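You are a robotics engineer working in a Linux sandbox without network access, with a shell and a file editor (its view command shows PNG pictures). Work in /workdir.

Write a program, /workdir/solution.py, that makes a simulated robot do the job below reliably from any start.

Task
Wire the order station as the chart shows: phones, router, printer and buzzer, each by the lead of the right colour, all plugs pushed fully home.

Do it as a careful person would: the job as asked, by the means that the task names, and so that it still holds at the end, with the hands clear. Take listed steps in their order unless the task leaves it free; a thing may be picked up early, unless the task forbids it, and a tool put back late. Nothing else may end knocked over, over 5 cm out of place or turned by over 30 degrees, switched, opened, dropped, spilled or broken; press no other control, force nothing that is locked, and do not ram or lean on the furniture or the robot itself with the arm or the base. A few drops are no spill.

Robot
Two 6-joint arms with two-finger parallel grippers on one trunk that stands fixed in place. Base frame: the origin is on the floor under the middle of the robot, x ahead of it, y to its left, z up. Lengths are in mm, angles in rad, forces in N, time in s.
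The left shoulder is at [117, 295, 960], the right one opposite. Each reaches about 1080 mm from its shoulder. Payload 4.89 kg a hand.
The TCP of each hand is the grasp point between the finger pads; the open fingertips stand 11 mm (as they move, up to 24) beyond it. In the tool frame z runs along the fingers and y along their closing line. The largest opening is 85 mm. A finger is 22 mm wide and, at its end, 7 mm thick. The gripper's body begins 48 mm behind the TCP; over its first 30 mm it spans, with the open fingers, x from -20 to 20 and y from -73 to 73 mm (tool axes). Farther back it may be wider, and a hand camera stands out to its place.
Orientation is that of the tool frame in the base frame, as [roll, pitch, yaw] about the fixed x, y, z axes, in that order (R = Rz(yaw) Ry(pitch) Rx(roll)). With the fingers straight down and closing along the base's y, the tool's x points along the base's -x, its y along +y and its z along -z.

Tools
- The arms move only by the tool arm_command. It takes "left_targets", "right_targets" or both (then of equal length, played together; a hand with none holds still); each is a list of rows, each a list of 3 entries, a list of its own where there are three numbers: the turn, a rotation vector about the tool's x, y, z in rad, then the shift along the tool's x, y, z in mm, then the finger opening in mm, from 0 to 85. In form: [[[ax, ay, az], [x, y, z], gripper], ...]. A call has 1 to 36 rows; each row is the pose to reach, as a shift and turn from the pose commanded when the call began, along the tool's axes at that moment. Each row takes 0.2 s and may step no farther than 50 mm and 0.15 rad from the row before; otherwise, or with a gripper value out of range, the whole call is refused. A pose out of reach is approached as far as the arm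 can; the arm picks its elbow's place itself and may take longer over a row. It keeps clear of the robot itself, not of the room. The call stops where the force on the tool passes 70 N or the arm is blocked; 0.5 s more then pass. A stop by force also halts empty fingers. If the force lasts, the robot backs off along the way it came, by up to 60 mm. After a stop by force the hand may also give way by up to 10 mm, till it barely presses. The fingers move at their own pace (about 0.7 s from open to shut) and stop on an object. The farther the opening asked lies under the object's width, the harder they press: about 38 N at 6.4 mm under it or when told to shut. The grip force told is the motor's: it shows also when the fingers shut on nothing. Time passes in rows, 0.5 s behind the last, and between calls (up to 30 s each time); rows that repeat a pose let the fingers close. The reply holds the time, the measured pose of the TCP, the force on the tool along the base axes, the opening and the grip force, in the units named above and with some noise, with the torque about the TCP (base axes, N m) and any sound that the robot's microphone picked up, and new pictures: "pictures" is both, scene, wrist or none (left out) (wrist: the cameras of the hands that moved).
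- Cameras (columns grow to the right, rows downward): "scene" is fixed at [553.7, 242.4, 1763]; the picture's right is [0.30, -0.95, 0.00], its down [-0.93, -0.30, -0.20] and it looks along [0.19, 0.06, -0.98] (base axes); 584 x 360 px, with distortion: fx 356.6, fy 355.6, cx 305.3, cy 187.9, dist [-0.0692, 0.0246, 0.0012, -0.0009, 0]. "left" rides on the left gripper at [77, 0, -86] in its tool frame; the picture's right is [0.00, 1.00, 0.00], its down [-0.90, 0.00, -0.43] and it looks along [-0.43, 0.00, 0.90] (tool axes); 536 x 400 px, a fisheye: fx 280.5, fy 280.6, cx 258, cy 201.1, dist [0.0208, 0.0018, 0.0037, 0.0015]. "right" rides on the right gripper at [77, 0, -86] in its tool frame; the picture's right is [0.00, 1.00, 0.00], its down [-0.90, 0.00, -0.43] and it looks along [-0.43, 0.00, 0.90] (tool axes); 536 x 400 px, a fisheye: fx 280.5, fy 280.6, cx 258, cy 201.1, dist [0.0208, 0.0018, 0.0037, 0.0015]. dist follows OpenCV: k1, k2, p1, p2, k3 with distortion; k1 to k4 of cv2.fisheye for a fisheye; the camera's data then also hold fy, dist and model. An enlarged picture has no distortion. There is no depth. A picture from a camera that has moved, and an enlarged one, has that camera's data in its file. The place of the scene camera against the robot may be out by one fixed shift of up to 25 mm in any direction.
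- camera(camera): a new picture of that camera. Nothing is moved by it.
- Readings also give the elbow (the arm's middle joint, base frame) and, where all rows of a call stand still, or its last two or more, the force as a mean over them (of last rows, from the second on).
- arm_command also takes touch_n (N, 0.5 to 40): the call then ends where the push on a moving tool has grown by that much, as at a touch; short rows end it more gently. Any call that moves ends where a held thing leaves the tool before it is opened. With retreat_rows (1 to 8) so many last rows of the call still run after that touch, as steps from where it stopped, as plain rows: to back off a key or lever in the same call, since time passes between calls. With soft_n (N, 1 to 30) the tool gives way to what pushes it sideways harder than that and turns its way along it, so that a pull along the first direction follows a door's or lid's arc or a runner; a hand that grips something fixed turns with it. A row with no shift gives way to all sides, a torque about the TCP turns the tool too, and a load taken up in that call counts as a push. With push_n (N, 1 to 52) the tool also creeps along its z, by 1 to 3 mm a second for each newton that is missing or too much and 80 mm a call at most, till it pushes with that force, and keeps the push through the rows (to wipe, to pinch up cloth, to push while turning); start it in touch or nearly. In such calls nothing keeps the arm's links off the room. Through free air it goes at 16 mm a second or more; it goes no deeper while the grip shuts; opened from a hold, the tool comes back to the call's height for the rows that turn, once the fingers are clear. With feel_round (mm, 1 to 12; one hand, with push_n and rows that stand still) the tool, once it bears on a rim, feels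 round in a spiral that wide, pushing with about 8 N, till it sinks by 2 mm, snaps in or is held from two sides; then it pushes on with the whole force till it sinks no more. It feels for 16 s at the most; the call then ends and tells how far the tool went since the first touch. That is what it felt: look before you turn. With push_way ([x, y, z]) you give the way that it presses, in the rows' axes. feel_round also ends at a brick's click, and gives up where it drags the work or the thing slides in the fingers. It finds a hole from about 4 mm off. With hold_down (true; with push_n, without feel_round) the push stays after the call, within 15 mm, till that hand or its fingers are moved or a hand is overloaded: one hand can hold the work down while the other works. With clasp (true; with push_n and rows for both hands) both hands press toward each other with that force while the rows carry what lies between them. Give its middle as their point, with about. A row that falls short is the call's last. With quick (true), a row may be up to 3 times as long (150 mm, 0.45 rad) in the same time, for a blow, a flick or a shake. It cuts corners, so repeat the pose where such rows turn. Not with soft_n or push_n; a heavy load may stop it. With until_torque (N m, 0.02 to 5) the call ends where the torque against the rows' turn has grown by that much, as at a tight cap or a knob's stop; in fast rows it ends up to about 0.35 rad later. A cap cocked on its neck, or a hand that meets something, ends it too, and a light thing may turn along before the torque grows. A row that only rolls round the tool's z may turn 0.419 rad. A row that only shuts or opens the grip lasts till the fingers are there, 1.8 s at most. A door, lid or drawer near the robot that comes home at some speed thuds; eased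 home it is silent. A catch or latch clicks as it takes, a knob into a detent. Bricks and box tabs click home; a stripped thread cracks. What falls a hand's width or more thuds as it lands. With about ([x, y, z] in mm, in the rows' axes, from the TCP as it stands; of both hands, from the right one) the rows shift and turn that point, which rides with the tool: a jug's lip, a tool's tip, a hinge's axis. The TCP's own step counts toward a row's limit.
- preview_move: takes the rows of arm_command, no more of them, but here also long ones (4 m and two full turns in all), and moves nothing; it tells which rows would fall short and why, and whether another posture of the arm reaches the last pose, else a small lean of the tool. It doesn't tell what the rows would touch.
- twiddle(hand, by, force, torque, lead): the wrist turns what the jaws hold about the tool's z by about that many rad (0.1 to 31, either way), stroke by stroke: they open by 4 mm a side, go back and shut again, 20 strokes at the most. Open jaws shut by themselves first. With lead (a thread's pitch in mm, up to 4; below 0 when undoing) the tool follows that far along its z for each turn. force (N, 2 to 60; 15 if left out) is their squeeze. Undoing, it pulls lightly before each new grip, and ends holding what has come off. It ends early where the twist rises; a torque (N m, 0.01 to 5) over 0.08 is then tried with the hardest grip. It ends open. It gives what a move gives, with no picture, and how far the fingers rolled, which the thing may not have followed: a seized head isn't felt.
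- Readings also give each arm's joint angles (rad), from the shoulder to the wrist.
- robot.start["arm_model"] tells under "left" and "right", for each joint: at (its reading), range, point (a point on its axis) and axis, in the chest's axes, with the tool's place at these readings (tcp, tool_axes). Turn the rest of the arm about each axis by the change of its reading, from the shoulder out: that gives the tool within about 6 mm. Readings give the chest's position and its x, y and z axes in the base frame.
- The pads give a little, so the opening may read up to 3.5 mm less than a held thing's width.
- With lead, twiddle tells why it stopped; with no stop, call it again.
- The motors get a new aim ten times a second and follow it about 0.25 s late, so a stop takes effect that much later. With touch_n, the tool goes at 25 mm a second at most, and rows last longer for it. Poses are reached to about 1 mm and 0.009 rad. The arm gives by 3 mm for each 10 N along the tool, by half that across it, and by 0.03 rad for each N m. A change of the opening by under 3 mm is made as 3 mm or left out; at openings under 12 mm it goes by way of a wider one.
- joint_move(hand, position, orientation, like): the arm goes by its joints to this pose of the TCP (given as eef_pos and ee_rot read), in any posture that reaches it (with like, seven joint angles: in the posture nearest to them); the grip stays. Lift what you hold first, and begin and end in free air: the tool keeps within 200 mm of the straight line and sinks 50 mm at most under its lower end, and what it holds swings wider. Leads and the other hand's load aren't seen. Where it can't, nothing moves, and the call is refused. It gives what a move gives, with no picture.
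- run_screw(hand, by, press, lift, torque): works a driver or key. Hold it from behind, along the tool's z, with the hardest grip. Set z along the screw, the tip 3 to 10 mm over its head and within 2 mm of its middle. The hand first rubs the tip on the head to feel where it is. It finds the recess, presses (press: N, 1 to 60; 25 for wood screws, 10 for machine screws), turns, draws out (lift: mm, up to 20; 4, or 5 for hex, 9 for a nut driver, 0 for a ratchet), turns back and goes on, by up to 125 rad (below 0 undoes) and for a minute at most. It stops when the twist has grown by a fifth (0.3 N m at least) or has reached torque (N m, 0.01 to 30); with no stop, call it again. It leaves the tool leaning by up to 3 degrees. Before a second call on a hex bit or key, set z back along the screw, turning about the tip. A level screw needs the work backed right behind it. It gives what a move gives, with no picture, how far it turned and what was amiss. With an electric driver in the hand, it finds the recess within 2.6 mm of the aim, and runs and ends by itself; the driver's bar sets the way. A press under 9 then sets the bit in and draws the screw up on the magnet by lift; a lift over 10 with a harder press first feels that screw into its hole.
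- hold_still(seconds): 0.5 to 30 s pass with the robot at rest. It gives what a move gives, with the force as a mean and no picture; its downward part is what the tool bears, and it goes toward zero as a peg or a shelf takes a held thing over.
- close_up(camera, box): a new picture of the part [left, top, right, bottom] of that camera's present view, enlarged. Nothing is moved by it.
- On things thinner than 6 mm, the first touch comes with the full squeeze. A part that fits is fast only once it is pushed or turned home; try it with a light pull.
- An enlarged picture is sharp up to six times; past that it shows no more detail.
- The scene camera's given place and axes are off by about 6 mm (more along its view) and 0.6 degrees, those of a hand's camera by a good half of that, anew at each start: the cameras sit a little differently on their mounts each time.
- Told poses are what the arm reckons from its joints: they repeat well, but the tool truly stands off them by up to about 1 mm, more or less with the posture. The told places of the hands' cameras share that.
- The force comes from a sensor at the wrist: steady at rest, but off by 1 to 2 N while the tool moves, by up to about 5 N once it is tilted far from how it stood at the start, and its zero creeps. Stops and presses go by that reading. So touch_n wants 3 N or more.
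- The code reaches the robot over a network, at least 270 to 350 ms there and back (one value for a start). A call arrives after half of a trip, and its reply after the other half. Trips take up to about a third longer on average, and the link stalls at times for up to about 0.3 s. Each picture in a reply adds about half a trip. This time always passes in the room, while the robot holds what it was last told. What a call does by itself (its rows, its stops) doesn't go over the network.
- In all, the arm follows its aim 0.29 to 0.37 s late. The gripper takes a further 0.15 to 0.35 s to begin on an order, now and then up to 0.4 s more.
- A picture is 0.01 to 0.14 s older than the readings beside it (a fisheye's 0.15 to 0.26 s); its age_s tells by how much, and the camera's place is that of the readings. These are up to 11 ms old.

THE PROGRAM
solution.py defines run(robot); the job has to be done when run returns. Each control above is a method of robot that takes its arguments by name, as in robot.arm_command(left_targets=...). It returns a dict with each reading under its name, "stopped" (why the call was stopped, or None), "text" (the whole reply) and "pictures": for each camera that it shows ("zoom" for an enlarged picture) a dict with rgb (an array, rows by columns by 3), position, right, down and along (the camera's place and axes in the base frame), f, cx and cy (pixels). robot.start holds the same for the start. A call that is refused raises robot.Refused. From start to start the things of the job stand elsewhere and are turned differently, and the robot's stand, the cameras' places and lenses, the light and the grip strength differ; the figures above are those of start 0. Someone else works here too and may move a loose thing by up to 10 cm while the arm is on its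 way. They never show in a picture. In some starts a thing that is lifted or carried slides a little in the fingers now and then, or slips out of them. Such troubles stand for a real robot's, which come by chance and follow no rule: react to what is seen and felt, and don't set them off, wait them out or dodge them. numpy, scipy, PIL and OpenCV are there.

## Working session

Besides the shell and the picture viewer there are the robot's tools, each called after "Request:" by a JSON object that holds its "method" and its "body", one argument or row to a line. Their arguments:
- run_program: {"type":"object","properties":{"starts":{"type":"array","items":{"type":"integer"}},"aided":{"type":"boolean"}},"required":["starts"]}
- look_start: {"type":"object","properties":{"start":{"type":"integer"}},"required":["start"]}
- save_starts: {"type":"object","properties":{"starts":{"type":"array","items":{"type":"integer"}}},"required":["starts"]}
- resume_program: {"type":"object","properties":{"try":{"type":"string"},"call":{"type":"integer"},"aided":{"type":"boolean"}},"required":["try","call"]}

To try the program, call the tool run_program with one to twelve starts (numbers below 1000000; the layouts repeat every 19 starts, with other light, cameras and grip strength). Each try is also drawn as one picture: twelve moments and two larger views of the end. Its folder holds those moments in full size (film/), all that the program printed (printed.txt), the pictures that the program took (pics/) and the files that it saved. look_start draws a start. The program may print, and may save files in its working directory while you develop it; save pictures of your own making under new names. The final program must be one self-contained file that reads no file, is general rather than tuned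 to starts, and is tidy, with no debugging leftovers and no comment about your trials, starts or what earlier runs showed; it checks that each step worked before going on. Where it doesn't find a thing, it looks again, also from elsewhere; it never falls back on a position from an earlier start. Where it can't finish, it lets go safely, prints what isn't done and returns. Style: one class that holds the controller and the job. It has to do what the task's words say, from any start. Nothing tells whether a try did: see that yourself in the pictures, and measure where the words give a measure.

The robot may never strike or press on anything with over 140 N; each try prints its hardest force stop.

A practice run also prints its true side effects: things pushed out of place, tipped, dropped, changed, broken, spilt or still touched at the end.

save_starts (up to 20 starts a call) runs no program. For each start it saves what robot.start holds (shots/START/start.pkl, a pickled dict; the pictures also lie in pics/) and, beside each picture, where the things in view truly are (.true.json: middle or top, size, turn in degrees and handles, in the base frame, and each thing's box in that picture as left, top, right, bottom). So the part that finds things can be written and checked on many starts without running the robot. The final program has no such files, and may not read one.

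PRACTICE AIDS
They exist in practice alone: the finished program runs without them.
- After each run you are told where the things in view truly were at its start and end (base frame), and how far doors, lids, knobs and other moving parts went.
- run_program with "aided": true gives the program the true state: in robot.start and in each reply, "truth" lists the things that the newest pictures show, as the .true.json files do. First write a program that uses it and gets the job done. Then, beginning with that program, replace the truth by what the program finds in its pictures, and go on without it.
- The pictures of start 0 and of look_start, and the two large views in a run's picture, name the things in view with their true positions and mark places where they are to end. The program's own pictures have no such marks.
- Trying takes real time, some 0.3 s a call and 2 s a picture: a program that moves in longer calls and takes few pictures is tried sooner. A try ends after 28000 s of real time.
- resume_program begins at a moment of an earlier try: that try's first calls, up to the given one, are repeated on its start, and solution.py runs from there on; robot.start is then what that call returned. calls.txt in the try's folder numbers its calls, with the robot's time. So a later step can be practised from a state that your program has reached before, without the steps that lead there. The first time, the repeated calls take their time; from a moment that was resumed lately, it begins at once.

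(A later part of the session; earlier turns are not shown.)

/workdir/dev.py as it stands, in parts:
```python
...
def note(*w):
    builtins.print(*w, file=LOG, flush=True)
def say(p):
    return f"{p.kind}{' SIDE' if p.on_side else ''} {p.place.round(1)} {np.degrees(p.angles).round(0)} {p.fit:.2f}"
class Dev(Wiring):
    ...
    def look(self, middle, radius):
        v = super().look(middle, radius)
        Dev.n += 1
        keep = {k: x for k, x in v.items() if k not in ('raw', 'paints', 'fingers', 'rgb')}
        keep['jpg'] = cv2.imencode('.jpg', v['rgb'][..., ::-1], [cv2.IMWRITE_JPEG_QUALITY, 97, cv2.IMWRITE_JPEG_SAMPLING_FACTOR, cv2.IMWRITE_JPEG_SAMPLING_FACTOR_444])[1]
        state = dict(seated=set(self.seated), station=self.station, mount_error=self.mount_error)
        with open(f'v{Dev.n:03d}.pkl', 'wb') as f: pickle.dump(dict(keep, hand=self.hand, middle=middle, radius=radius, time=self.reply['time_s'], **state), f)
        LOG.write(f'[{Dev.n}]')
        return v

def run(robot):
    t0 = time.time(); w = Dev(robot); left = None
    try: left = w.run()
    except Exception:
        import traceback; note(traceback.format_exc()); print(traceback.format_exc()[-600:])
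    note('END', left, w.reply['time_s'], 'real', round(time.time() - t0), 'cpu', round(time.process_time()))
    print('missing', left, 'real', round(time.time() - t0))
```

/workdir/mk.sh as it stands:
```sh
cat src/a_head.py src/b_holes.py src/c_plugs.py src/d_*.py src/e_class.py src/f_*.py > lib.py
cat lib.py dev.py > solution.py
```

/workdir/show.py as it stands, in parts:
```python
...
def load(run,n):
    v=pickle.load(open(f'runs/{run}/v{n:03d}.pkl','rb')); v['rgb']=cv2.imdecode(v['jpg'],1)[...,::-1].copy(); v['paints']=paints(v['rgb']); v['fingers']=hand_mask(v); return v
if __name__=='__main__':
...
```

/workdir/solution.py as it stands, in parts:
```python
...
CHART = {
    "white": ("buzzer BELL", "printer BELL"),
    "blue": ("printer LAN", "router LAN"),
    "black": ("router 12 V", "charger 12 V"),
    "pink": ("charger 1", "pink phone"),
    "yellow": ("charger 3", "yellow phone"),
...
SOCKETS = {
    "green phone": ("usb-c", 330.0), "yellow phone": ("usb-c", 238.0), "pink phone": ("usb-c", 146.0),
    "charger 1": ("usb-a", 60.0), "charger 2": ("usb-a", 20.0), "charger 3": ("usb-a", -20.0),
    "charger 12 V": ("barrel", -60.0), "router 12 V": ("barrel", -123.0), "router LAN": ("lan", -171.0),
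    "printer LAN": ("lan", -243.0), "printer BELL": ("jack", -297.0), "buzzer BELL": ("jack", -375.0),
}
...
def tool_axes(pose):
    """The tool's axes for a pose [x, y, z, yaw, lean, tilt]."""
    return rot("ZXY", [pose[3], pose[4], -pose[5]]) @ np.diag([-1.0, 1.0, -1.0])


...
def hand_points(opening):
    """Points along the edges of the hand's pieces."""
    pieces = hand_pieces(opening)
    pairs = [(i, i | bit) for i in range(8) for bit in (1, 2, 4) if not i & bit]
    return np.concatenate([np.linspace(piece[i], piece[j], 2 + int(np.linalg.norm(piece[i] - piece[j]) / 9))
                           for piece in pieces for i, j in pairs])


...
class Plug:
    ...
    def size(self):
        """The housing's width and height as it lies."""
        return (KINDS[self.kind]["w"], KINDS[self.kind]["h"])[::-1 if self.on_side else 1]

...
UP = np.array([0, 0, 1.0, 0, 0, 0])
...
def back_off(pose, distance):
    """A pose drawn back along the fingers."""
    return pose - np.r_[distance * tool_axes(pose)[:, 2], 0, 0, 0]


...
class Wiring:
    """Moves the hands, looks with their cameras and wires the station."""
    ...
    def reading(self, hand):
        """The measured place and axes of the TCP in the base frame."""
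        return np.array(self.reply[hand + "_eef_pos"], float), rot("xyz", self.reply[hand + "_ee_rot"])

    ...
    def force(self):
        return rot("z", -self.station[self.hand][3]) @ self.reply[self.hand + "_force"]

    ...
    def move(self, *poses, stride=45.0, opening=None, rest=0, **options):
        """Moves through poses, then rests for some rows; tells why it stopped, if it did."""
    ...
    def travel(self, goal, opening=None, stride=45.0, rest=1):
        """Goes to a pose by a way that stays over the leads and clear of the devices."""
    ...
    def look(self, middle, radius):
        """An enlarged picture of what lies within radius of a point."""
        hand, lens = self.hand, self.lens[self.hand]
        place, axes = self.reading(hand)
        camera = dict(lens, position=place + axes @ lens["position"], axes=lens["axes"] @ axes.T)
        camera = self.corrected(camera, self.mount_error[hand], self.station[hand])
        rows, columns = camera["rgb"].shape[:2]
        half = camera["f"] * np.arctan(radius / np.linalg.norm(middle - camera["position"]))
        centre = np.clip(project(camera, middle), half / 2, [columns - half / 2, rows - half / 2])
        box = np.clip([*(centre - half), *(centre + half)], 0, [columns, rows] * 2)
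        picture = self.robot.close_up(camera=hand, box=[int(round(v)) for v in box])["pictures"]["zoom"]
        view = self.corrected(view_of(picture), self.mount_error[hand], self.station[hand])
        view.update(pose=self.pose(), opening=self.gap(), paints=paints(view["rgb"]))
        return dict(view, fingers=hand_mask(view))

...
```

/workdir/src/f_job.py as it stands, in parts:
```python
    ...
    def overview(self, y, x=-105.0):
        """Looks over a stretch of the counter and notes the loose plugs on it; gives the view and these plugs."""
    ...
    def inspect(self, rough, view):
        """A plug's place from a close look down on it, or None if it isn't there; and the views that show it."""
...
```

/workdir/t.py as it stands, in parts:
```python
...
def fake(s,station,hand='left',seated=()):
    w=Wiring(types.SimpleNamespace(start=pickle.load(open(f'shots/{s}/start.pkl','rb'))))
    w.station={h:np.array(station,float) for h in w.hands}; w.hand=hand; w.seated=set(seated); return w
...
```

View /workdir/v/a.png

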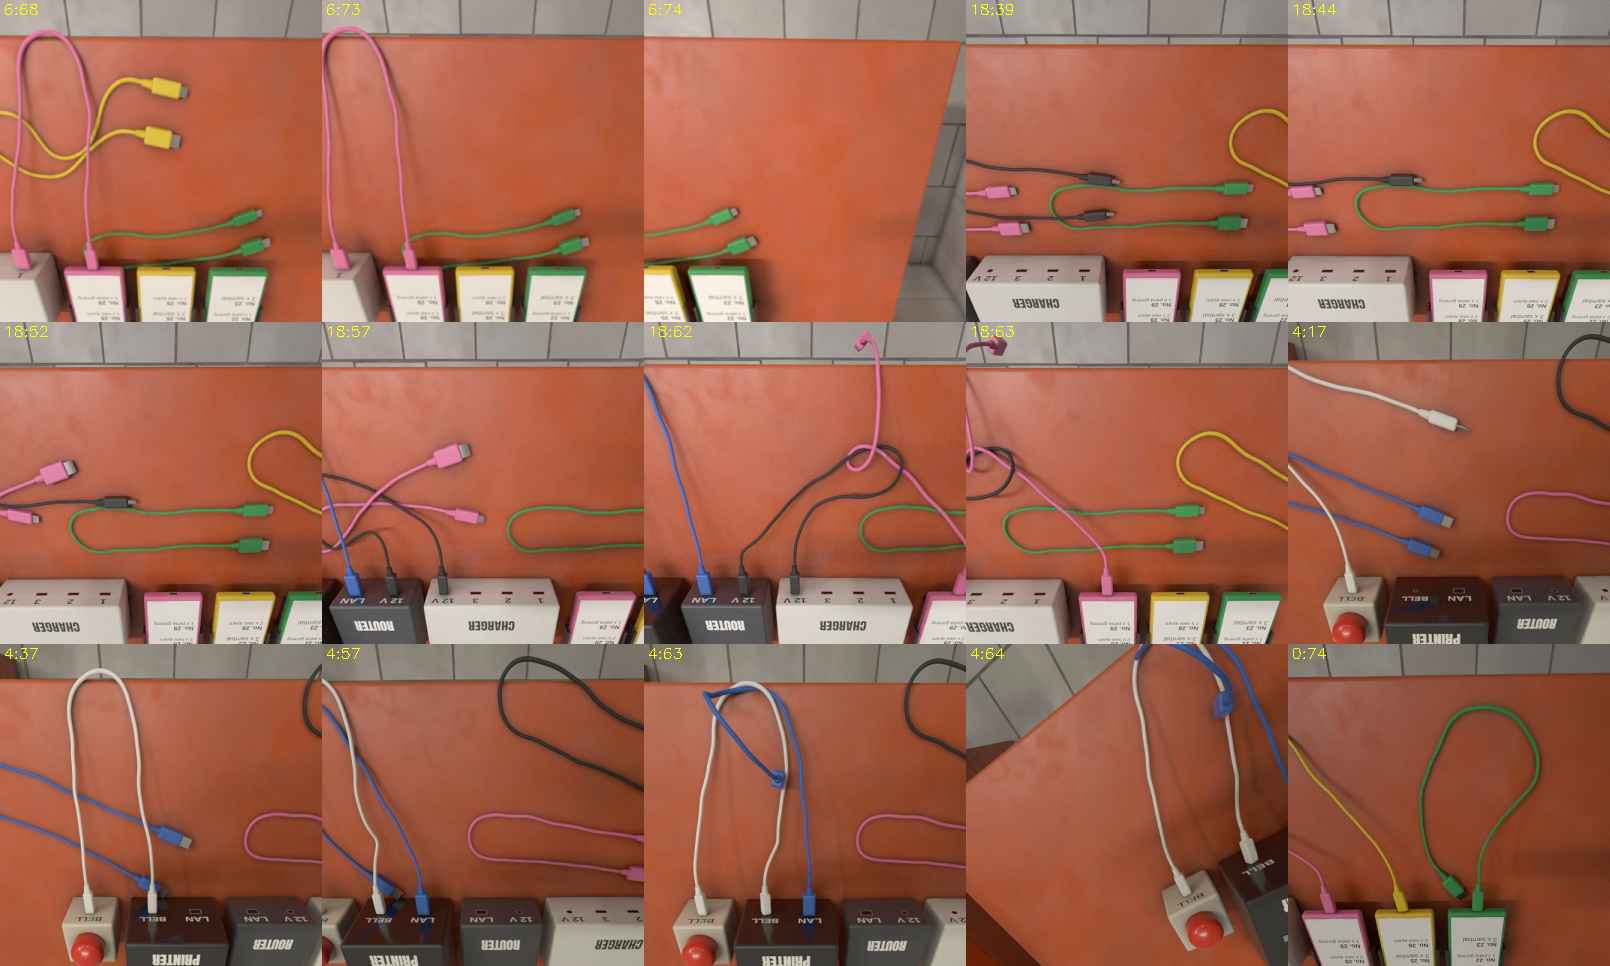

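```bash
cd /workdir; cat > res.py <<'E'
"""res.py RUN VIEW exp.py : builds solution.py that resumes just after that view, with the state of then."""
import sys,pickle,types,base64,subprocess,re
subprocess.run(['sh','mk.sh'])
from viz import *
def state(run,n):
    s=int(run.split('start')[1].split('_')[0]); v=pickle.load(open(f'runs/{run}/v{n:03d}.pkl','rb'))
    if 'lens' in v: lens,arm=v['lens'],v['arm']
    else:
        w=Wiring(types.SimpleNamespace(start=pickle.load(open(f'shots/{s}/start.pkl','rb')))); lens,arm=w.lens,w.arm
    lens={h:{k:x for k,x in l.items() if k!='rgb'} for h,l in lens.items()}
    calls=[l.split()[0] for l in open(f'runs/{run}/calls.txt') if 'close_up' in l]
    off=v.get('offset',0)
    return dict(lens=lens,arm=arm,station=v['station'],mount_error=v['mount_error'],seated=v['seated'],hand=v['hand'],offset=off+n),calls[off+n-1]
def plain(x):
    if isinstance(x,dict): return '{'+','.join(f'{k!r}:{plain(v)}' for k,v in x.items())+'}'
    if isinstance(x,np.ndarray): return f'np.array({x.tolist()!r})'
    if isinstance(x,np.generic): return repr(x.item())
    return repr(x)
args=sys.argv[2:]; states=[]
for run,n in zip(args[::2],args[1::2]):
    st,call=state(run,int(n)); t=pickle.load(open(f'runs/{run}/v{int(n):03d}.pkl','rb'))['time']; print(run,'call',call,'time',t); states.append((t,st))
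open('solution.py','a').write('\nSTATES=['+','.join(f'({t},{plain(s)})' for t,s in states)+']\n'+'''
def run(robot):
    w=Dev.__new__(Dev); w.robot=robot; w.hands=("left","right"); w.reply=robot.hold_still(seconds=0.5)
    w.__dict__.update(min(STATES,key=lambda s:abs(s[0]+1.2-w.reply['time_s']))[1])
    for l in w.lens.values(): l['rgb']=np.zeros((400,536,3),np.uint8)
    w.aim={h:w.reading(h) for h in w.hands}; w.opening={h:(0.0 if w.reply[h+'_finger_force']>15 else w.reply[h+'_opening'].__round__()) for h in w.hands}
    w.opening={h:min(o,85) for h,o in w.opening.items()}
    w.sightings={w.hand:{}}; w.loose=[]; w.failed=[]; w.moved=dict.fromkeys(CHART,0); w.told=1
    t0=time.time()
    try: experiment(w)
    except Exception:
        import traceback; note(traceback.format_exc()); print(traceback.format_exc()[-600:])
    note('END',sorted(set(SOCKETS)-w.seated),w.reply['time_s'],'real',round(time.time()-t0))
'''+open(sys.argv[1]).read())
E
sed -i "s/state = dict(seated=set(self.seated), station=self.station, mount_error=self.mount_error)/state = dict(seated=set(self.seated), station=self.station, mount_error=self.mount_error, arm=self.arm, offset=getattr(self, 'offset', 0), lens={h: {k: x for k, x in l.items() if k != 'rgb'} for h, l in self.lens.items()})/" dev.py
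sed -i '/hasattr(self, "told")/d' src/f_job.py
cat > e1.py <<'E'
def experiment(w):
    colour='green' if len(w.seated)>6 else 'blue'
    y=300 if colour=='green' else -290
    for k in range(3):
        view,plugs=w.overview(y)
        rough=max((p for p in plugs if p.colour==colour),key=lambda p:p.place[0])
        plug,views=w.inspect(rough,view)
        opts=[]
        pts=hand_points(0)
        for yaw,lean,tilt in ([(0,0,0.1),(0,0,0.25),(0,0,0.4)] if k!=1 else [])+[(np.pi/2,-0.25,0),(np.pi/2,-0.45,0),(np.pi/2,-0.65,0)]:
            pose=np.array([0,0,0,yaw,lean,tilt]); ax=tool_axes(pose)
            tips=pts[pts[:,2]>-0.1]@ax.T; low=tips[tips[:,2]<tips[:,2].min()+0.3].mean(0)
            pose[:3]=plug.place+[-1,0,plug.size[1]/2]-low
            room=min(w.room(back_off(pose,d),pts) for d in (0,20,40))
            note('opt',pose.round(2),round(room,1))
            if room>1.5: break
        w.travel(back_off(pose,45),opening=0,rest=0)
        w.move(pose+4*UP,stride=8,rest=1)
        f0=w.force()
        s=w.move(pose-4*UP,stride=1,touch_n=3)
        note('touch',bool(s),(w.pose()-pose).round(1),(w.force()-f0).round(1))
        p=w.pose()-(1.0,1.0,2.0)[k]*UP
        w.move(p,rest=1); note('press',(w.force()-f0).round(1))
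        for d in (10,25):
            w.move(p-[d,0,0,0,0,0],stride=4,rest=1); note('drag',d,(w.force()-f0).round(1),(w.pose()-pose).round(1))
        w.move(back_off(w.pose(),45),stride=15)
    view,plugs=w.overview(y); note([say(p) for p in plugs])
E
python3 res.py e1.py 009_start0 62 009_start4 17
```

```text
009_start0 call 219 time 475.9
009_start4 call 47 time 103.0
```

```bash
cd /workdir && ls && cat e1.py && cat res.py && wc -l src/* && ls runs | tail -20
```

```text
__pycache__
base.py
dev.py
e1.py
lay.py
lg.sh
lib.py
mk.sh
mont.py
pics
res.py
runs
shots
show.py
solution.py
src
src_v1
start0
t.py
v
viz.py
def experiment(w):
    colour='green' if len(w.seated)>6 else 'blue'
    y=300 if colour=='green' else -290
    for k in range(3):
        view,plugs=w.overview(y)
        rough=max((p for p in plugs if p.colour==colour),key=lambda p:p.place[0])
        plug,views=w.inspect(rough,view)
        opts=[]
        pts=hand_points(0)
        for yaw,lean,tilt in ([(0,0,0.1),(0,0,0.25),(0,0,0.4)] if k!=1 else [])+[(np.pi/2,-0.25,0),(np.pi/2,-0.45,0),(np.pi/2,-0.65,0)]:
            pose=np.array([0,0,0,yaw,lean,tilt]); ax=tool_axes(pose)
            tips=pts[pts[:,2]>-0.1]@ax.T; low=tips[tips[:,2]<tips[:,2].min()+0.3].mean(0)
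            pose[:3]=plug.place+[-1,0,plug.size[1]/2]-low
            room=min(w.room(back_off(pose,d),pts) for d in (0,20,40))
            note('opt',pose.round(2),round(room,1))
            if room>1.5: break
        w.travel(back_off(pose,45),opening=0,rest=0)
        w.move(pose+4*UP,stride=8,rest=1)
        f0=w.force()
        s=w.move(pose-4*UP,stride=1,touch_n=3)
        note('touch',bool(s),(w.pose()-pose).round(1),(w.force()-f0).round(1))
        p=w.pose()-(1.0,1.0,2.0)[k]*UP
        w.move(p,rest=1); note('press',(w.force()-f0).round(1))
        for d in (10,25):
            w.move(p-[d,0,0,0,0,0],stride=4,rest=1); note('drag',d,(w.force()-f0).round(1),(w.pose()-pose).round(1))
        w.move(back_off(w.pose(),45),stride=15)
    view,plugs=w.overview(y); note([say(p) for p in plugs])
"""res.py RUN VIEW exp.py : builds solution.py that resumes just after that view, with the state of then."""
import sys,pickle,types,base64,subprocess,re
subprocess.run(['sh','mk.sh'])
from viz import *
def state(run,n):
    s=int(run.split('start')[1].split('_')[0]); v=pickle.load(open(f'runs/{run}/v{n:03d}.pkl','rb'))
    if 'lens' in v: lens,arm=v['lens'],v['arm']
    else:
        w=Wiring(types.SimpleNamespace(start=pickle.load(open(f'shots/{s}/start.pkl','rb')))); lens,arm=w.lens,w.arm
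    lens={h:{k:x for k,x in l.items() if k!='rgb'} for h,l in lens.items()}
    calls=[l.split()[0] for l in open(f'runs/{run}/calls.txt') if 'close_up' in l]
    off=v.get('offset',0)
    return dict(lens=lens,arm=arm,station=v['station'],mount_error=v['mount_error'],seated=v['seated'],hand=v['hand'],offset=off+n),calls[off+n-1]
def plain(x):
    if isinstance(x,dict): return '{'+','.join(f'{k!r}:{plain(v)}' for k,v in x.items())+'}'
    if isinstance(x,np.ndarray): return f'np.array({x.tolist()!r})'
    if isinstance(x,np.generic): return repr(x.item())
    return repr(x)
args=sys.argv[2:]; states=[]
for run,n in zip(args[::2],args[1::2]):
    st,call=state(run,int(n)); t=pickle.load(open(f'runs/{run}/v{int(n):03d}.pkl','rb'))['time']; print(run,'call',call,'time',t); states.append((t,st))
open('solution.py','a').write('\nSTATES=['+','.join(f'({t},{plain(s)})' for t,s in states)+']\n'+'''
def run(robot):
    w=Dev.__new__(Dev); w.robot=robot; w.hands=("left","right"); w.reply=robot.hold_still(seconds=0.5)
    w.__dict__.update(min(STATES,key=lambda s:abs(s[0]+1.2-w.reply['time_s']))[1])
    for l in w.lens.values(): l['rgb']=np.zeros((400,536,3),np.uint8)
    w.aim={h:w.reading(h) for h in w.hands}; w.opening={h:(0.0 if w.reply[h+'_finger_force']>15 else w.reply[h+'_opening'].__round__()) for h in w.hands}
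    w.opening={h:min(o,85) for h,o in w.opening.items()}
    w.sightings={w.hand:{}}; w.loose=[]; w.failed=[]; w.moved=dict.fromkeys(CHART,0); w.told=1
    t0=time.time()
    try: experiment(w)
    except Exception:
        import traceback; note(traceback.format_exc()); print(traceback.format_exc()[-600:])
    note('END',sorted(set(SOCKETS)-w.seated),w.reply['time_s'],'real',round(time.time()-t0))
'''+open(sys.argv[1]).read())
  164 src/a_head.py
   43 src/b_holes.py
  226 src/c_plugs.py
   42 src/d_maps.py
  318 src/e_class.py
  378 src/f_job.py
 1171 total
002_start0
003_start0
004_start0
005_start0
007_start0
007_start16
007_start20
007_start36
008_start10
008_start11
008_start12
008_start3
009_start0
009_start1
009_start11
009_start18
009_start3
009_start4
009_start6
009_start7
```

```bash
cd /workdir && cat src/a_head* src/b_holes* src/c_plugs*
```

```text
"""Wires the order station: six leads, twelve plugs, each pushed home and checked.

Lengths are in mm and angles in rad.  The job is planned in the station's frame: its origin lies
on the counter at the foot of the devices' fronts, x runs into the sockets, y along the row to
the left and z up.  A hand's pose is [x, y, z, yaw, lean, tilt], taken at the fingertips: yaw is
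the way a held plug points, lean a roll about that way, and tilt lays the hand back from it.
"""
import itertools
from dataclasses import dataclass, replace

import cv2
import numpy as np
from scipy.optimize import least_squares
from scipy.spatial.transform import Rotation

# The chart: each lead's colour, then the sockets of its right and its left end.
CHART = {
    "white": ("buzzer BELL", "printer BELL"),
    "blue": ("printer LAN", "router LAN"),
    "black": ("router 12 V", "charger 12 V"),
    "pink": ("charger 1", "pink phone"),
    "yellow": ("charger 3", "yellow phone"),
    "green": ("charger 2", "green phone"),
}
# Each socket's kind and its place along the row.
SOCKETS = {
    "green phone": ("usb-c", 330.0), "yellow phone": ("usb-c", 238.0), "pink phone": ("usb-c", 146.0),
    "charger 1": ("usb-a", 60.0), "charger 2": ("usb-a", 20.0), "charger 3": ("usb-a", -20.0),
    "charger 12 V": ("barrel", -60.0), "router 12 V": ("barrel", -123.0), "router LAN": ("lan", -171.0),
    "printer LAN": ("lan", -243.0), "printer BELL": ("jack", -297.0), "buzzer BELL": ("jack", -375.0),
}
SOCKET_HEIGHT = 40.0
# Each kind: width and height of the housing; length, width and height of the pin; size of the hole.
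KINDS = {
    "usb-a": dict(w=17.0, h=10.0, pin=(9.0, 12.0, 4.5), hole=(13.6, 5.9), round=False),
    "usb-c": dict(w=13.0, h=9.0, pin=(6.5, 8.3, 2.5), hole=(9.8, 3.8), round=False),
    "barrel": dict(w=12.0, h=12.0, pin=(9.0, 5.5, 5.5), hole=(6.8, 6.8), round=True),
    "lan": dict(w=15.0, h=12.0, pin=(11.8, 11.7, 8.0), hole=(13.1, 9.1), round=False),
    "jack": dict(w=11.0, h=11.0, pin=(13.4, 3.5, 3.5), hole=(4.6, 4.6), round=True),
}
HOUSING, BOOT, EDGE = 28.0, 10.0, 2.2   # a housing's length, its boot's length, the radius of its edges
FINGERTIP = 23.6                        # beyond the TCP, with the fingers nearly shut
COUNTER = 740.0                         # a counter's usual height; the search begins there
# The devices as boxes, each by its lowest and its highest corner.
DEVICES = [box for y in (330, 238, 146) for box in (((0, y - 36, 34), (150, y + 36, 46)),
                                                    ((28, y - 30, 0), (150, y + 30, 34)),
                                                    ((55, y - 43, 0), (100, y + 43, 52)))]
DEVICES += [((0, -82, 0), (90, 82, 68)), ((0, -197, 0), (100, -97, 68)), ((85, -197, 0), (105, -97, 190)),
            ((0, -328, 0), (150, -212, 107)), ((30, -320, 0), (150, -220, 160)),
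            ((0, -405, 0), (60, -345, 68)), ((8, -397, 0), (52, -353, 112)), ((135, -280, 0), (300, 200, 480))]
SURROUNDS = [((-600, 600, 0), (400, 900, 900)), ((-300, -900, 0), (400, -620, 300))]   # the wall, the high counter

TABLE, GREEN, YELLOW, PINK, BLUE, LIGHT, DARK, OTHER = range(8)
PAINT = dict(green=GREEN, yellow=YELLOW, pink=PINK, blue=BLUE, white=LIGHT, black=DARK)
# Level patches by which the station is known: paint, x from and to, y from and to, z.
PATCHES = [(paint, 124, 148, y - 34, y + 34, 44) for paint, y in ((GREEN, 330), (YELLOW, 238), (PINK, 146))]
PATCHES += [(LIGHT, 8, 118, y - 31, y + 31, 44) for y in (330, 238, 146)]
PATCHES += [(LIGHT, 2, 88, -80, 80, 66), (DARK, 2, 98, -195, -99, 66), (DARK, 2, 148, -326, -214, 105),
            (LIGHT, 1, 9, -403, -347, 66), (TABLE, -70, -6, -420, 380, 0), (TABLE, 0, 150, 420, 460, 0)]


def rot(axis, angle):
    return Rotation.from_euler(axis, angle).as_matrix()


def heading(yaw):
    return np.array([np.cos(yaw), np.sin(yaw), 0.0])


def wrap(angle):
    return (angle + np.pi) % (2 * np.pi) - np.pi


def view_of(picture):
    """A picture with its camera's place and axes as arrays."""
    view = dict(picture)
    view["position"] = np.array(picture["position"], float)
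    view["axes"] = np.array([picture[k] for k in ("right", "down", "along")], float)
    return view


def project(view, points):
    """The pixels at which points show; those behind the camera land far outside the picture."""
    x, y, z = np.moveaxis((np.asarray(points, float) - view["position"]) @ view["axes"].T, -1, 0)
    if view.get("model") == "fisheye":
        r = np.hypot(x, y) + 1e-9
        t = np.arctan2(r, z)
        scale = t * np.polyval([*view["dist"][::-1], 1.0], t * t) / r
        x, y = x * scale, y * scale
    else:
        x, y = (np.clip(v / np.maximum(z, 1e-3), -20, 20) for v in (x, y))
        if view.get("dist") is not None:
            k1, k2, p1, p2, k3 = view["dist"]
            r2 = np.minimum(x * x + y * y, 2.0)
            scale = np.polyval([k3, k2, k1, 1.0], r2)
            x, y = (x * scale + 2 * p1 * x * y + p2 * (r2 + 2 * x * x),
                    y * scale + 2 * p2 * x * y + p1 * (r2 + 2 * y * y))
    return np.stack([view["cx"] + view["f"] * x, view["cy"] + view.get("fy", view["f"]) * y], -1)


def rays(view, pixels):
    """Unit directions through pixels of a picture without distortion."""
    flat = (np.asarray(pixels, float) - [view["cx"], view["cy"]]) / view["f"]
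    way = np.concatenate([flat, np.ones_like(flat[..., :1])], -1) @ view["axes"]
    return way / np.linalg.norm(way, axis=-1, keepdims=True)


def sample(image, pixels, outside=0, smooth=True):
    """An image's values at a two-dimensional array of pixels."""
    pixels = pixels.astype(np.float32)
    return cv2.remap(image, pixels[..., 0], pixels[..., 1], cv2.INTER_LINEAR if smooth else cv2.INTER_NEAREST,
                     borderValue=outside)


def grid(*spans):
    """All combinations of the given values, one axis of the result for each of them."""
    return np.stack(np.meshgrid(*spans, indexing="ij"), -1).astype(float)


def paints(rgb):
    """Sorts each pixel into the counter's orange, a lead's colour, light, dark or none of these."""
    soft = cv2.GaussianBlur(rgb.astype(np.float32), (0, 0), 0.7)
    hue, sat, value = cv2.split(cv2.cvtColor(soft, cv2.COLOR_RGB2HSV))
    orange = ((hue < 28) | (hue > 357)) & (sat > 0.36)
    level = np.median(value[orange & (value > 50)]) if (orange & (value > 50)).mean() > 0.02 else 150.0
    out = np.full(hue.shape, OTHER, np.uint8)
    out[orange] = TABLE
    out[(sat < 0.27) & (value > 0.62 * level)] = LIGHT
    out[value < level * np.interp(sat, [0.35, 0.7], [0.55, 0.3])] = DARK
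    for paint, low, high, least in ((YELLOW, 31, 66, 0.5), (GREEN, 75, 175, 0.33), (BLUE, 200, 262, 0.38),
                                    (PINK, 305, 353, 0.3)):
        out[(hue > low) & (hue < high) & (sat > least) & (value > (0.4 if paint == PINK else 0.2) * level)] = paint
    return out


def locate_station(views):
    """The station's rough place [x, y, z, yaw] in the base frame, and how well it fits (0 to 1)."""
    labelled = [(view, paints(view["rgb"])) for view in views]

    def seen(paint, points):
        return sum(sample((label == paint).astype(np.float32), project(view, points)) for view, label in labelled)

    spots = [grid(np.linspace(x0 + 3, x1 - 3, 3), np.linspace(y0 + 3, y1 - 3, 5), z).reshape(-1, 3)
             for _, x0, x1, y0, y1, z in PATCHES]
    weights = [2.0 if patch[0] in (GREEN, YELLOW, PINK) else 1.0 for patch in PATCHES]
    cell, rim = 10.0, 52
    xs, ys = np.arange(-300, 1800, cell), np.arange(-1500, 1500, cell)
    maps = [np.sqrt(seen(patch[0], grid(xs, ys, COUNTER + patch[5])[:, :, 0])) for patch in PATCHES]
    best = (-1.0, None)
    for yaw in np.arange(-1.4, 1.41, 0.035):
        score = 0.0
        for chart, points, weight in zip(maps, spots, weights):
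            for i, j, _ in np.rint(points @ rot("z", yaw).T / cell).astype(int):
                score = score + weight * chart[rim + i:len(xs) - rim + i, rim + j:len(ys) - rim + j]
        i, j = np.unravel_index(score.argmax(), score.shape)
        best = max(best, (score[i, j], [xs[rim + i], ys[rim + j], COUNTER, yaw]))
    place = np.array(best[1])
    for step in (6.0, 4.0, 2.0):
        tries = place + grid(*[(-2, -1, 0, 1, 2)] * 4).reshape(-1, 4) * [step, step, step, step / 400]
        turns = rot("z", tries[:, 3])
        score = sum(weight * seen(patch[0], tries[:, None, :3] + points @ turns.transpose(0, 2, 1)).mean(1)
                    for patch, points, weight in zip(PATCHES, spots, weights))
        place = tries[score > score.max() - 0.1].mean(0)
    return place, score.max() / sum(weights) / len(views)


def socket_place(name):
    return np.array([0.0, SOCKETS[name][1], SOCKET_HEIGHT])


def hole_pattern(kind, res):
    """A filter that answers to a hole's light rim round its dark inside."""
    w, h = KINDS[kind]["hole"]
    size = [2 * int((side / 2 + 0.9) * res) + 1 for side in (w, h)]
    a, b = ((np.arange(4 * n) - (4 * n - 1) / 2) / (4 * res) for n in size)
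    if KINDS[kind]["round"]:
        depth = np.hypot(a[None], b[:, None]) - w / 2
    else:
        depth = np.maximum(abs(a[None]) - w / 2, abs(b[:, None]) - h / 2)
    rim, inside = (cv2.resize((abs(depth - mid) < 0.33).astype(np.float32), size, interpolation=cv2.INTER_AREA)
                   for mid in (0.33, -0.33))
    return rim / rim.sum() - inside / inside.sum()


def find_holes(view, names, search, play, res=6):
    """Where the named sockets show on the fronts: all shifted by up to search, each by play more."""
    reach = int((search + play + 9) * res)
    steps = np.arange(-reach, reach + 1) / res
    grey = np.log(view["rgb"][..., 1:].sum(2, dtype=np.float32) + 12)
    scores = []
    for name in names:
        pixels = project(view, socket_place(name) + grid(0, steps, steps)[0].transpose(1, 0, 2))
        score = cv2.filter2D(sample(grey, pixels, float(grey.mean())), -1, hole_pattern(SOCKETS[name][0], res))
        scores.append(cv2.GaussianBlur(score, (0, 0), 0.7))
    slack = 2 * int(play * res) + 1
    joint = sum(cv2.dilate(score, np.ones((slack, slack), np.uint8)) for score in scores)
    joint[np.maximum(abs(steps)[None], abs(steps)[:, None]) > search] = -np.inf
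    row, column = np.argwhere(joint > joint.max() - 0.01).mean(0)
    near = np.maximum(abs(np.arange(len(steps)) - column)[None], abs(np.arange(len(steps)) - row)[:, None]) <= slack / 2 + 2
    found = {}
    for name, score in zip(names, scores):
        j, i = np.unravel_index(np.where(near, score, -np.inf).argmax(), score.shape)
        if score[j, i] > 0.25:
            shift = [np.clip((a - c) / (2 * (a + c) - 4 * b - 1e-9), -1, 1) / res
                     for a, b, c in (score[j, i - 1:i + 2], score[j - 1:j + 2, i])]
            found[name] = socket_place(name) + [0, steps[i] + shift[0], steps[j] + shift[1]]
    return found


def tool_axes(pose):
    """The tool's axes for a pose [x, y, z, yaw, lean, tilt]."""
    return rot("ZXY", [pose[3], pose[4], -pose[5]]) @ np.diag([-1.0, 1.0, -1.0])


def hand_pieces(opening):
    """The corners of the hand's convex pieces, in the tool's axes from between the fingertips."""
    g, back = opening / 2, 7.0 * max(opening / 55 - 30 / 55, 0) ** 2
    # Each piece by its lower and its upper end: half its width, y from and to, height over the fingertips.
    finger = [((11, g, g + 7.5, 0), (11, g, g + 7.5, 37.5)), ((8, g + 7, g + 8, 6), (8, g + 7, g + 14, 16)),
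              ((8, g + 7, g + 14, 16), (11, g + 7, g + 16, 38)), ((19.5, g + 4, g + 18, 36), (19.5, g + 4, g + 31, 46)),
              ((19.5, g + 4, g + 31, 46), (19.5, 10, max(65, g + 32), 85)),
              ((19.5, 10, max(65, g + 32), 85), (19.5, 0, max(62, g + 32), 112)), ((38, 0, 42, 98), (45, 0, 45, 190))]
    pieces = [[(x, side * y, -h - back * (h < 50)) for w, y0, y1, h in ends for x in (-w, w) for y in (y0, y1)]
              for ends in finger for side in (-1, 1)]
    return np.array(pieces + [list(itertools.product((52, 102), (-25, 25), (-100, -145)))], float)


def hand_points(opening):
    """Points along the edges of the hand's pieces."""
    pieces = hand_pieces(opening)
    pairs = [(i, i | bit) for i in range(8) for bit in (1, 2, 4) if not i & bit]
    return np.concatenate([np.linspace(piece[i], piece[j], 2 + int(np.linalg.norm(piece[i] - piece[j]) / 9))
                           for piece in pieces for i, j in pairs])


def clearance(points, boxes):
    """The least distance between points and boxes; zero or less where they overlap."""
    boxes = np.array(boxes, float)
    near = boxes[((boxes[:, 0] < points.max(0) + 30) & (boxes[:, 1] > points.min(0) - 30)).all(1)]
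    gaps = np.maximum(near[:, :1] - points, points - near[:, 1:])
    return (np.linalg.norm(np.maximum(gaps, 0), axis=-1) + np.minimum(gaps.max(-1), 0)).min(initial=30.0)


def hand_mask(view):
    """The pixels that the camera's own fingers cover."""
    mask = np.zeros(view["rgb"].shape[:2], np.uint8)
    for piece in view["pose"][:3] + hand_pieces(view["opening"])[:10] @ tool_axes(view["pose"]).T:
        cv2.fillConvexPoly(mask, cv2.convexHull(np.rint(project(view, piece)).astype(np.int32)), 1)
    return mask


def in_sight(view, points, pixels):
    """Which points neither a device nor a finger hides, given the pixels at which they should show."""
    way = points - view["position"] + 1e-9
    seen = sample(view["fingers"], pixels, 1, smooth=False) == 0
    for box in DEVICES:
        a, b = ((corner - view["position"]) / way for corner in box)
        enter, leave = np.minimum(a, b).max(-1), np.maximum(a, b).min(-1)
        seen &= (enter > leave) | (enter > 0.995) | (leave < 0)
    return seen


@dataclass
class Plug:
    """A plug: the middle of its housing, and axes along its pin, across it and up."""
    colour: str
    kind: str
    place: np.ndarray
    axes: np.ndarray
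    on_side: bool = False
    fit: float = 0.0

    @property
    def size(self):
        """The housing's width and height as it lies."""
        return (KINDS[self.kind]["w"], KINDS[self.kind]["h"])[::-1 if self.on_side else 1]

    @property
    def angles(self):
        """Yaw, roll and pitch, like a hand's yaw, lean and tilt."""
        return Rotation.from_matrix(self.axes).as_euler("ZXY") * [1, 1, -1]

    @property
    def tip(self):
        return self.place + self.axes[:, 0] * (HOUSING / 2 + KINDS[self.kind]["pin"][0])

    def shifted(self, by):
        """The plug shifted along and turned about its own axes."""
        return replace(self, place=self.place + self.axes @ by[:3],
                       axes=self.axes @ Rotation.from_rotvec(by[3:]).as_matrix())

    def parts(self):
        """Points that span the housing, the boot, the pin and the start of the cable, in the plug's axes."""
        def rod(*ends):
            turn = np.arange(16) * np.pi / 8
            return np.array([(x, r * np.cos(a), r * np.sin(a)) for x, r in ends for a in turn])

        eighth = np.array([way for way in itertools.product(range(5), repeat=3) if sum(way) == 4], float)
        eighth = EDGE * eighth / np.linalg.norm(eighth, axis=1, keepdims=True)
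        signs = grid(*[(-1, 1)] * 3).reshape(-1, 1, 3)
        housing = (signs * (np.array([HOUSING, *self.size]) / 2 - EDGE + eighth)).reshape(-1, 3)
        length, *across = KINDS[self.kind]["pin"]
        w, h = np.array(across[::-1] if self.on_side else across) / 2
        end = HOUSING / 2
        pin = rod((end, w), (end + length, w)) if KINDS[self.kind]["round"] else \
            grid((end, end + length), (-w, w), (-h, h)).reshape(-1, 3)
        return housing, rod((-end, 3.9), (-end - BOOT, 2.8)), pin, rod((1 - end - BOOT, 2.2), (-end - BOOT - 8, 2.6))


def outline(view, plug):
    """Points of the plug's outline in a view: where on the plug, the way out in the picture, which part."""
    parts = plug.parts()
    pixels = [project(view, plug.place + part @ plug.axes.T).astype(np.float32) for part in parts]
    hulls = [cv2.convexHull(p, returnPoints=False)[:, 0] for p in pixels]
    per_mm = view["f"] / np.linalg.norm(plug.place - view["position"])
    from_behind = (view["position"] - plug.place) @ plug.axes[:, 0] < HOUSING / 2
    found = []
    for k in range(3):
        ring = np.r_[hulls[k], hulls[k][:1]]
        sides = np.diff(pixels[k][ring], axis=0)
        run = np.r_[0, np.cumsum(np.linalg.norm(sides, axis=1))]
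        for at in np.arange(0.3, run[-1], 0.7 * per_mm):
            i = np.searchsorted(run, at) - 1
            share = (at - run[i]) / (run[i + 1] - run[i])
            pixel = (pixels[k][ring[i]] + share * sides[i]).tolist()
            others = [j for j in range(4) if j != k and not (k == 0 and j == 2 and from_behind)]
            if all(cv2.pointPolygonTest(pixels[j][hulls[j]], pixel, True) < -0.4 * per_mm for j in others):
                found.append([*(parts[k][ring[i]] * (1 - share) + parts[k][ring[i + 1]] * share),
                              *(sides[i, ::-1] * [1, -1] / (run[i + 1] - run[i])), k])
    found = np.array(found)
    return found[:, :3], found[:, 3:5], found[:, 5], per_mm


def edges_near(view, plug, search):
    """Pairs the outline's points with the edges that the picture shows within search of them."""
    points, normals, part, per_mm = outline(view, plug)
    places = plug.place + points @ plug.axes.T
    pixels = project(view, places)
    seen = in_sight(view, places[:, None], (pixels + 1.2 * per_mm * normals)[:, None])[:, 0]
    if KINDS[plug.kind]["round"]:   # a round pin's flanks mirror the counter, so only its end counts
        ahead = project(view, plug.tip) - project(view, plug.place)
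        seen &= (part != 2) | (normals @ ahead > 0.9 * np.linalg.norm(ahead))
    step, span = 0.1, 7
    offsets = np.arange(-round(search / step) - span, round(search / step) + span + 1) * step
    lines = pixels[:, None] + normals[:, None] * offsets[:, None] * per_mm
    labels = sample(view["paints"], lines, OTHER, smooth=False)
    inside = np.where(part[:, None] == 2, labels != TABLE, labels == PAINT[plug.colour]).astype(np.float32)
    drop = cv2.filter2D(inside, -1, np.sign(np.arange(span, -span - 1, -1.0))[None] / span, borderType=cv2.BORDER_REPLICATE)
    best = (drop - 0.15 * abs(offsets) / search)[:, span:-span].argmax(1) + span
    change = (np.gradient(np.sqrt(sample(view["rgb"].astype(np.float32), lines) + 8), axis=1) ** 2).sum(2)
    weight = change * np.exp(-0.5 * ((offsets - offsets[best, None]) / (1.5 / per_mm + 0.1)) ** 2) + 1e-12
    shift = (weight @ offsets) / weight.sum(1)
    clear = seen & (drop[np.arange(len(best)), best] > 0.6)
    return (points[clear], normals[clear], (pixels + normals * shift[:, None] * per_mm)[clear], per_mm,
            np.where(part[clear] == 2, 0.5, 1.0), np.where(part[seen] == 2, 0.5, 1.0).sum())


def fit_plug(views, guess, spread, search=3.0):
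    """The plug moved from a guess, whose errors spread as given, until its outline fits the views."""
    by, spread = np.zeros(6), np.array(spread, float)
    for reach in (search, search * 0.7, max(search * 0.4, 0.9), 0.9, 0.7):
        pairs = [(view, *edges_near(view, guess.shifted(by), reach)) for view in views]

        def misses(x):
            plug = guess.shifted(x)
            return np.concatenate([((project(view, plug.place + points @ plug.axes.T) - edges) * normals).sum(1) / per_mm
                                   for view, points, normals, edges, per_mm, _, _ in pairs])

        worth = np.concatenate([pair[5] for pair in pairs])
        for _ in range(4):
            miss = misses(by)
            slope = np.stack([(misses(by + 1e-4 * unit) - miss) / 1e-4 for unit in np.eye(6)], 1)
            weight = worth / (1 + (miss / (0.35 * reach)) ** 2) ** 2 / 0.35 ** 2
            by -= np.linalg.solve(slope.T @ (slope * weight[:, None]) + np.diag(spread ** -2),
                                  slope.T @ (miss * weight) + by / spread ** 2)
    agreement = worth @ np.exp(-0.5 * (misses(by) / 0.35) ** 2) / max(sum(pair[6] for pair in pairs), 20)
    return replace(guess.shifted(by), fit=agreement - 0.004 * ((by / spread) ** 2).sum())


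def plan_view(view, xs, ys, height):
    """The paints that a view shows on a level plane, OTHER where it is hidden, and where it is in sight."""
    points = grid(xs, ys, height)[:, :, 0]
    pixels = project(view, points)
    seen = in_sight(view, points, pixels)
    return np.where(seen, sample(view["paints"], pixels, OTHER, smooth=False), OTHER), seen


def spot_plugs(view, colour, middle, radius):
    """Rough places of the plugs of one colour that lie on the counter within radius of a point."""
    xs, ys = (np.arange(-radius - 30, radius + 30.5) + v for v in middle[:2])
    labels, _ = plan_view(view, xs, ys, 6.0)
    paint = (labels == PAINT[colour]).astype(np.float32)
    solid = cv2.blur(paint, (7, 7)) > 0.85
    solid &= cv2.blur((labels == TABLE).astype(np.float32), (45, 45)) > 0.25
    cells, found = np.argwhere(solid[30:-30, 30:-30]) + 30, []
    if not len(cells):
        return found
    window = grid(*[np.arange(-30, 31)] * 2)
    patches = np.lib.stride_tricks.sliding_window_view(paint, (61, 61))[cells[:, 0] - 30, cells[:, 1] - 30]
    yaws, patterns = np.arange(0, 2 * np.pi, np.pi / 18), []
    for yaw in yaws:
        along, across = np.moveaxis(window @ rot("z", yaw)[:2, :2], -1, 0)
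        across = abs(across)
        zones = [(1.0, (abs(along) < 13) & (across < 5)), (0.35, (abs(along + 21) < 7) & (across < 2.2)),
                 (-0.6, (abs(along) < 14) & (abs(across - 13) < 2)), (-0.4, (abs(abs(along) - 20) < 4) & (abs(across - 7.5) < 2.5)),
                 (-0.2, (abs(along - 22) < 6) & (across < 3))]
        patterns.append(sum(weight * zone / zone.sum() for weight, zone in zones).ravel())
    scores = patches.reshape(len(cells), -1) @ np.array(patterns, np.float32).T
    while scores.max() > 0.75 and len(found) < 4:
        cell, turn = np.unravel_index(scores.argmax(), scores.shape)
        near = np.linalg.norm(cells - cells[cell], axis=1)
        top = (scores[:, turn] > scores.max() - 0.03) & (near < 6)
        i, j = cells[top].mean(0)
        found.append((np.array([xs[0] + i, ys[0] + j]), yaws[turn]))
        offset = (cells - [i, j]) @ rot("z", yaws[turn])[:2, :2]
        scores[(abs(offset[:, 0]) < 24) & (abs(offset[:, 1]) < 10)] = 0
    return found


LYING = (3.0, 3.0, 0.5, 0.04, 0.04, 0.15)   # how far a plug on the counter may be from a first guess


def read_plug(views, colour, kinds, spot, yaw):
    """The best fitting plug at a rough place, of any of the kinds, flat or on its side."""
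    tries = []
    for kind in kinds:
        for on_side in (False, True)[:1 if KINDS[kind]["round"] else 2]:
            for turn in (0, np.pi):
                plug = Plug(colour, kind, np.zeros(3), rot("z", yaw + turn), on_side)
                plug.place = np.array([*spot, plug.size[1] / 2])
                plug = fit_plug(views, plug, LYING)
                tries.append(replace(plug, fit=plug.fit - 0.04 * on_side))
    return max(tries, key=lambda plug: plug.fit)
```

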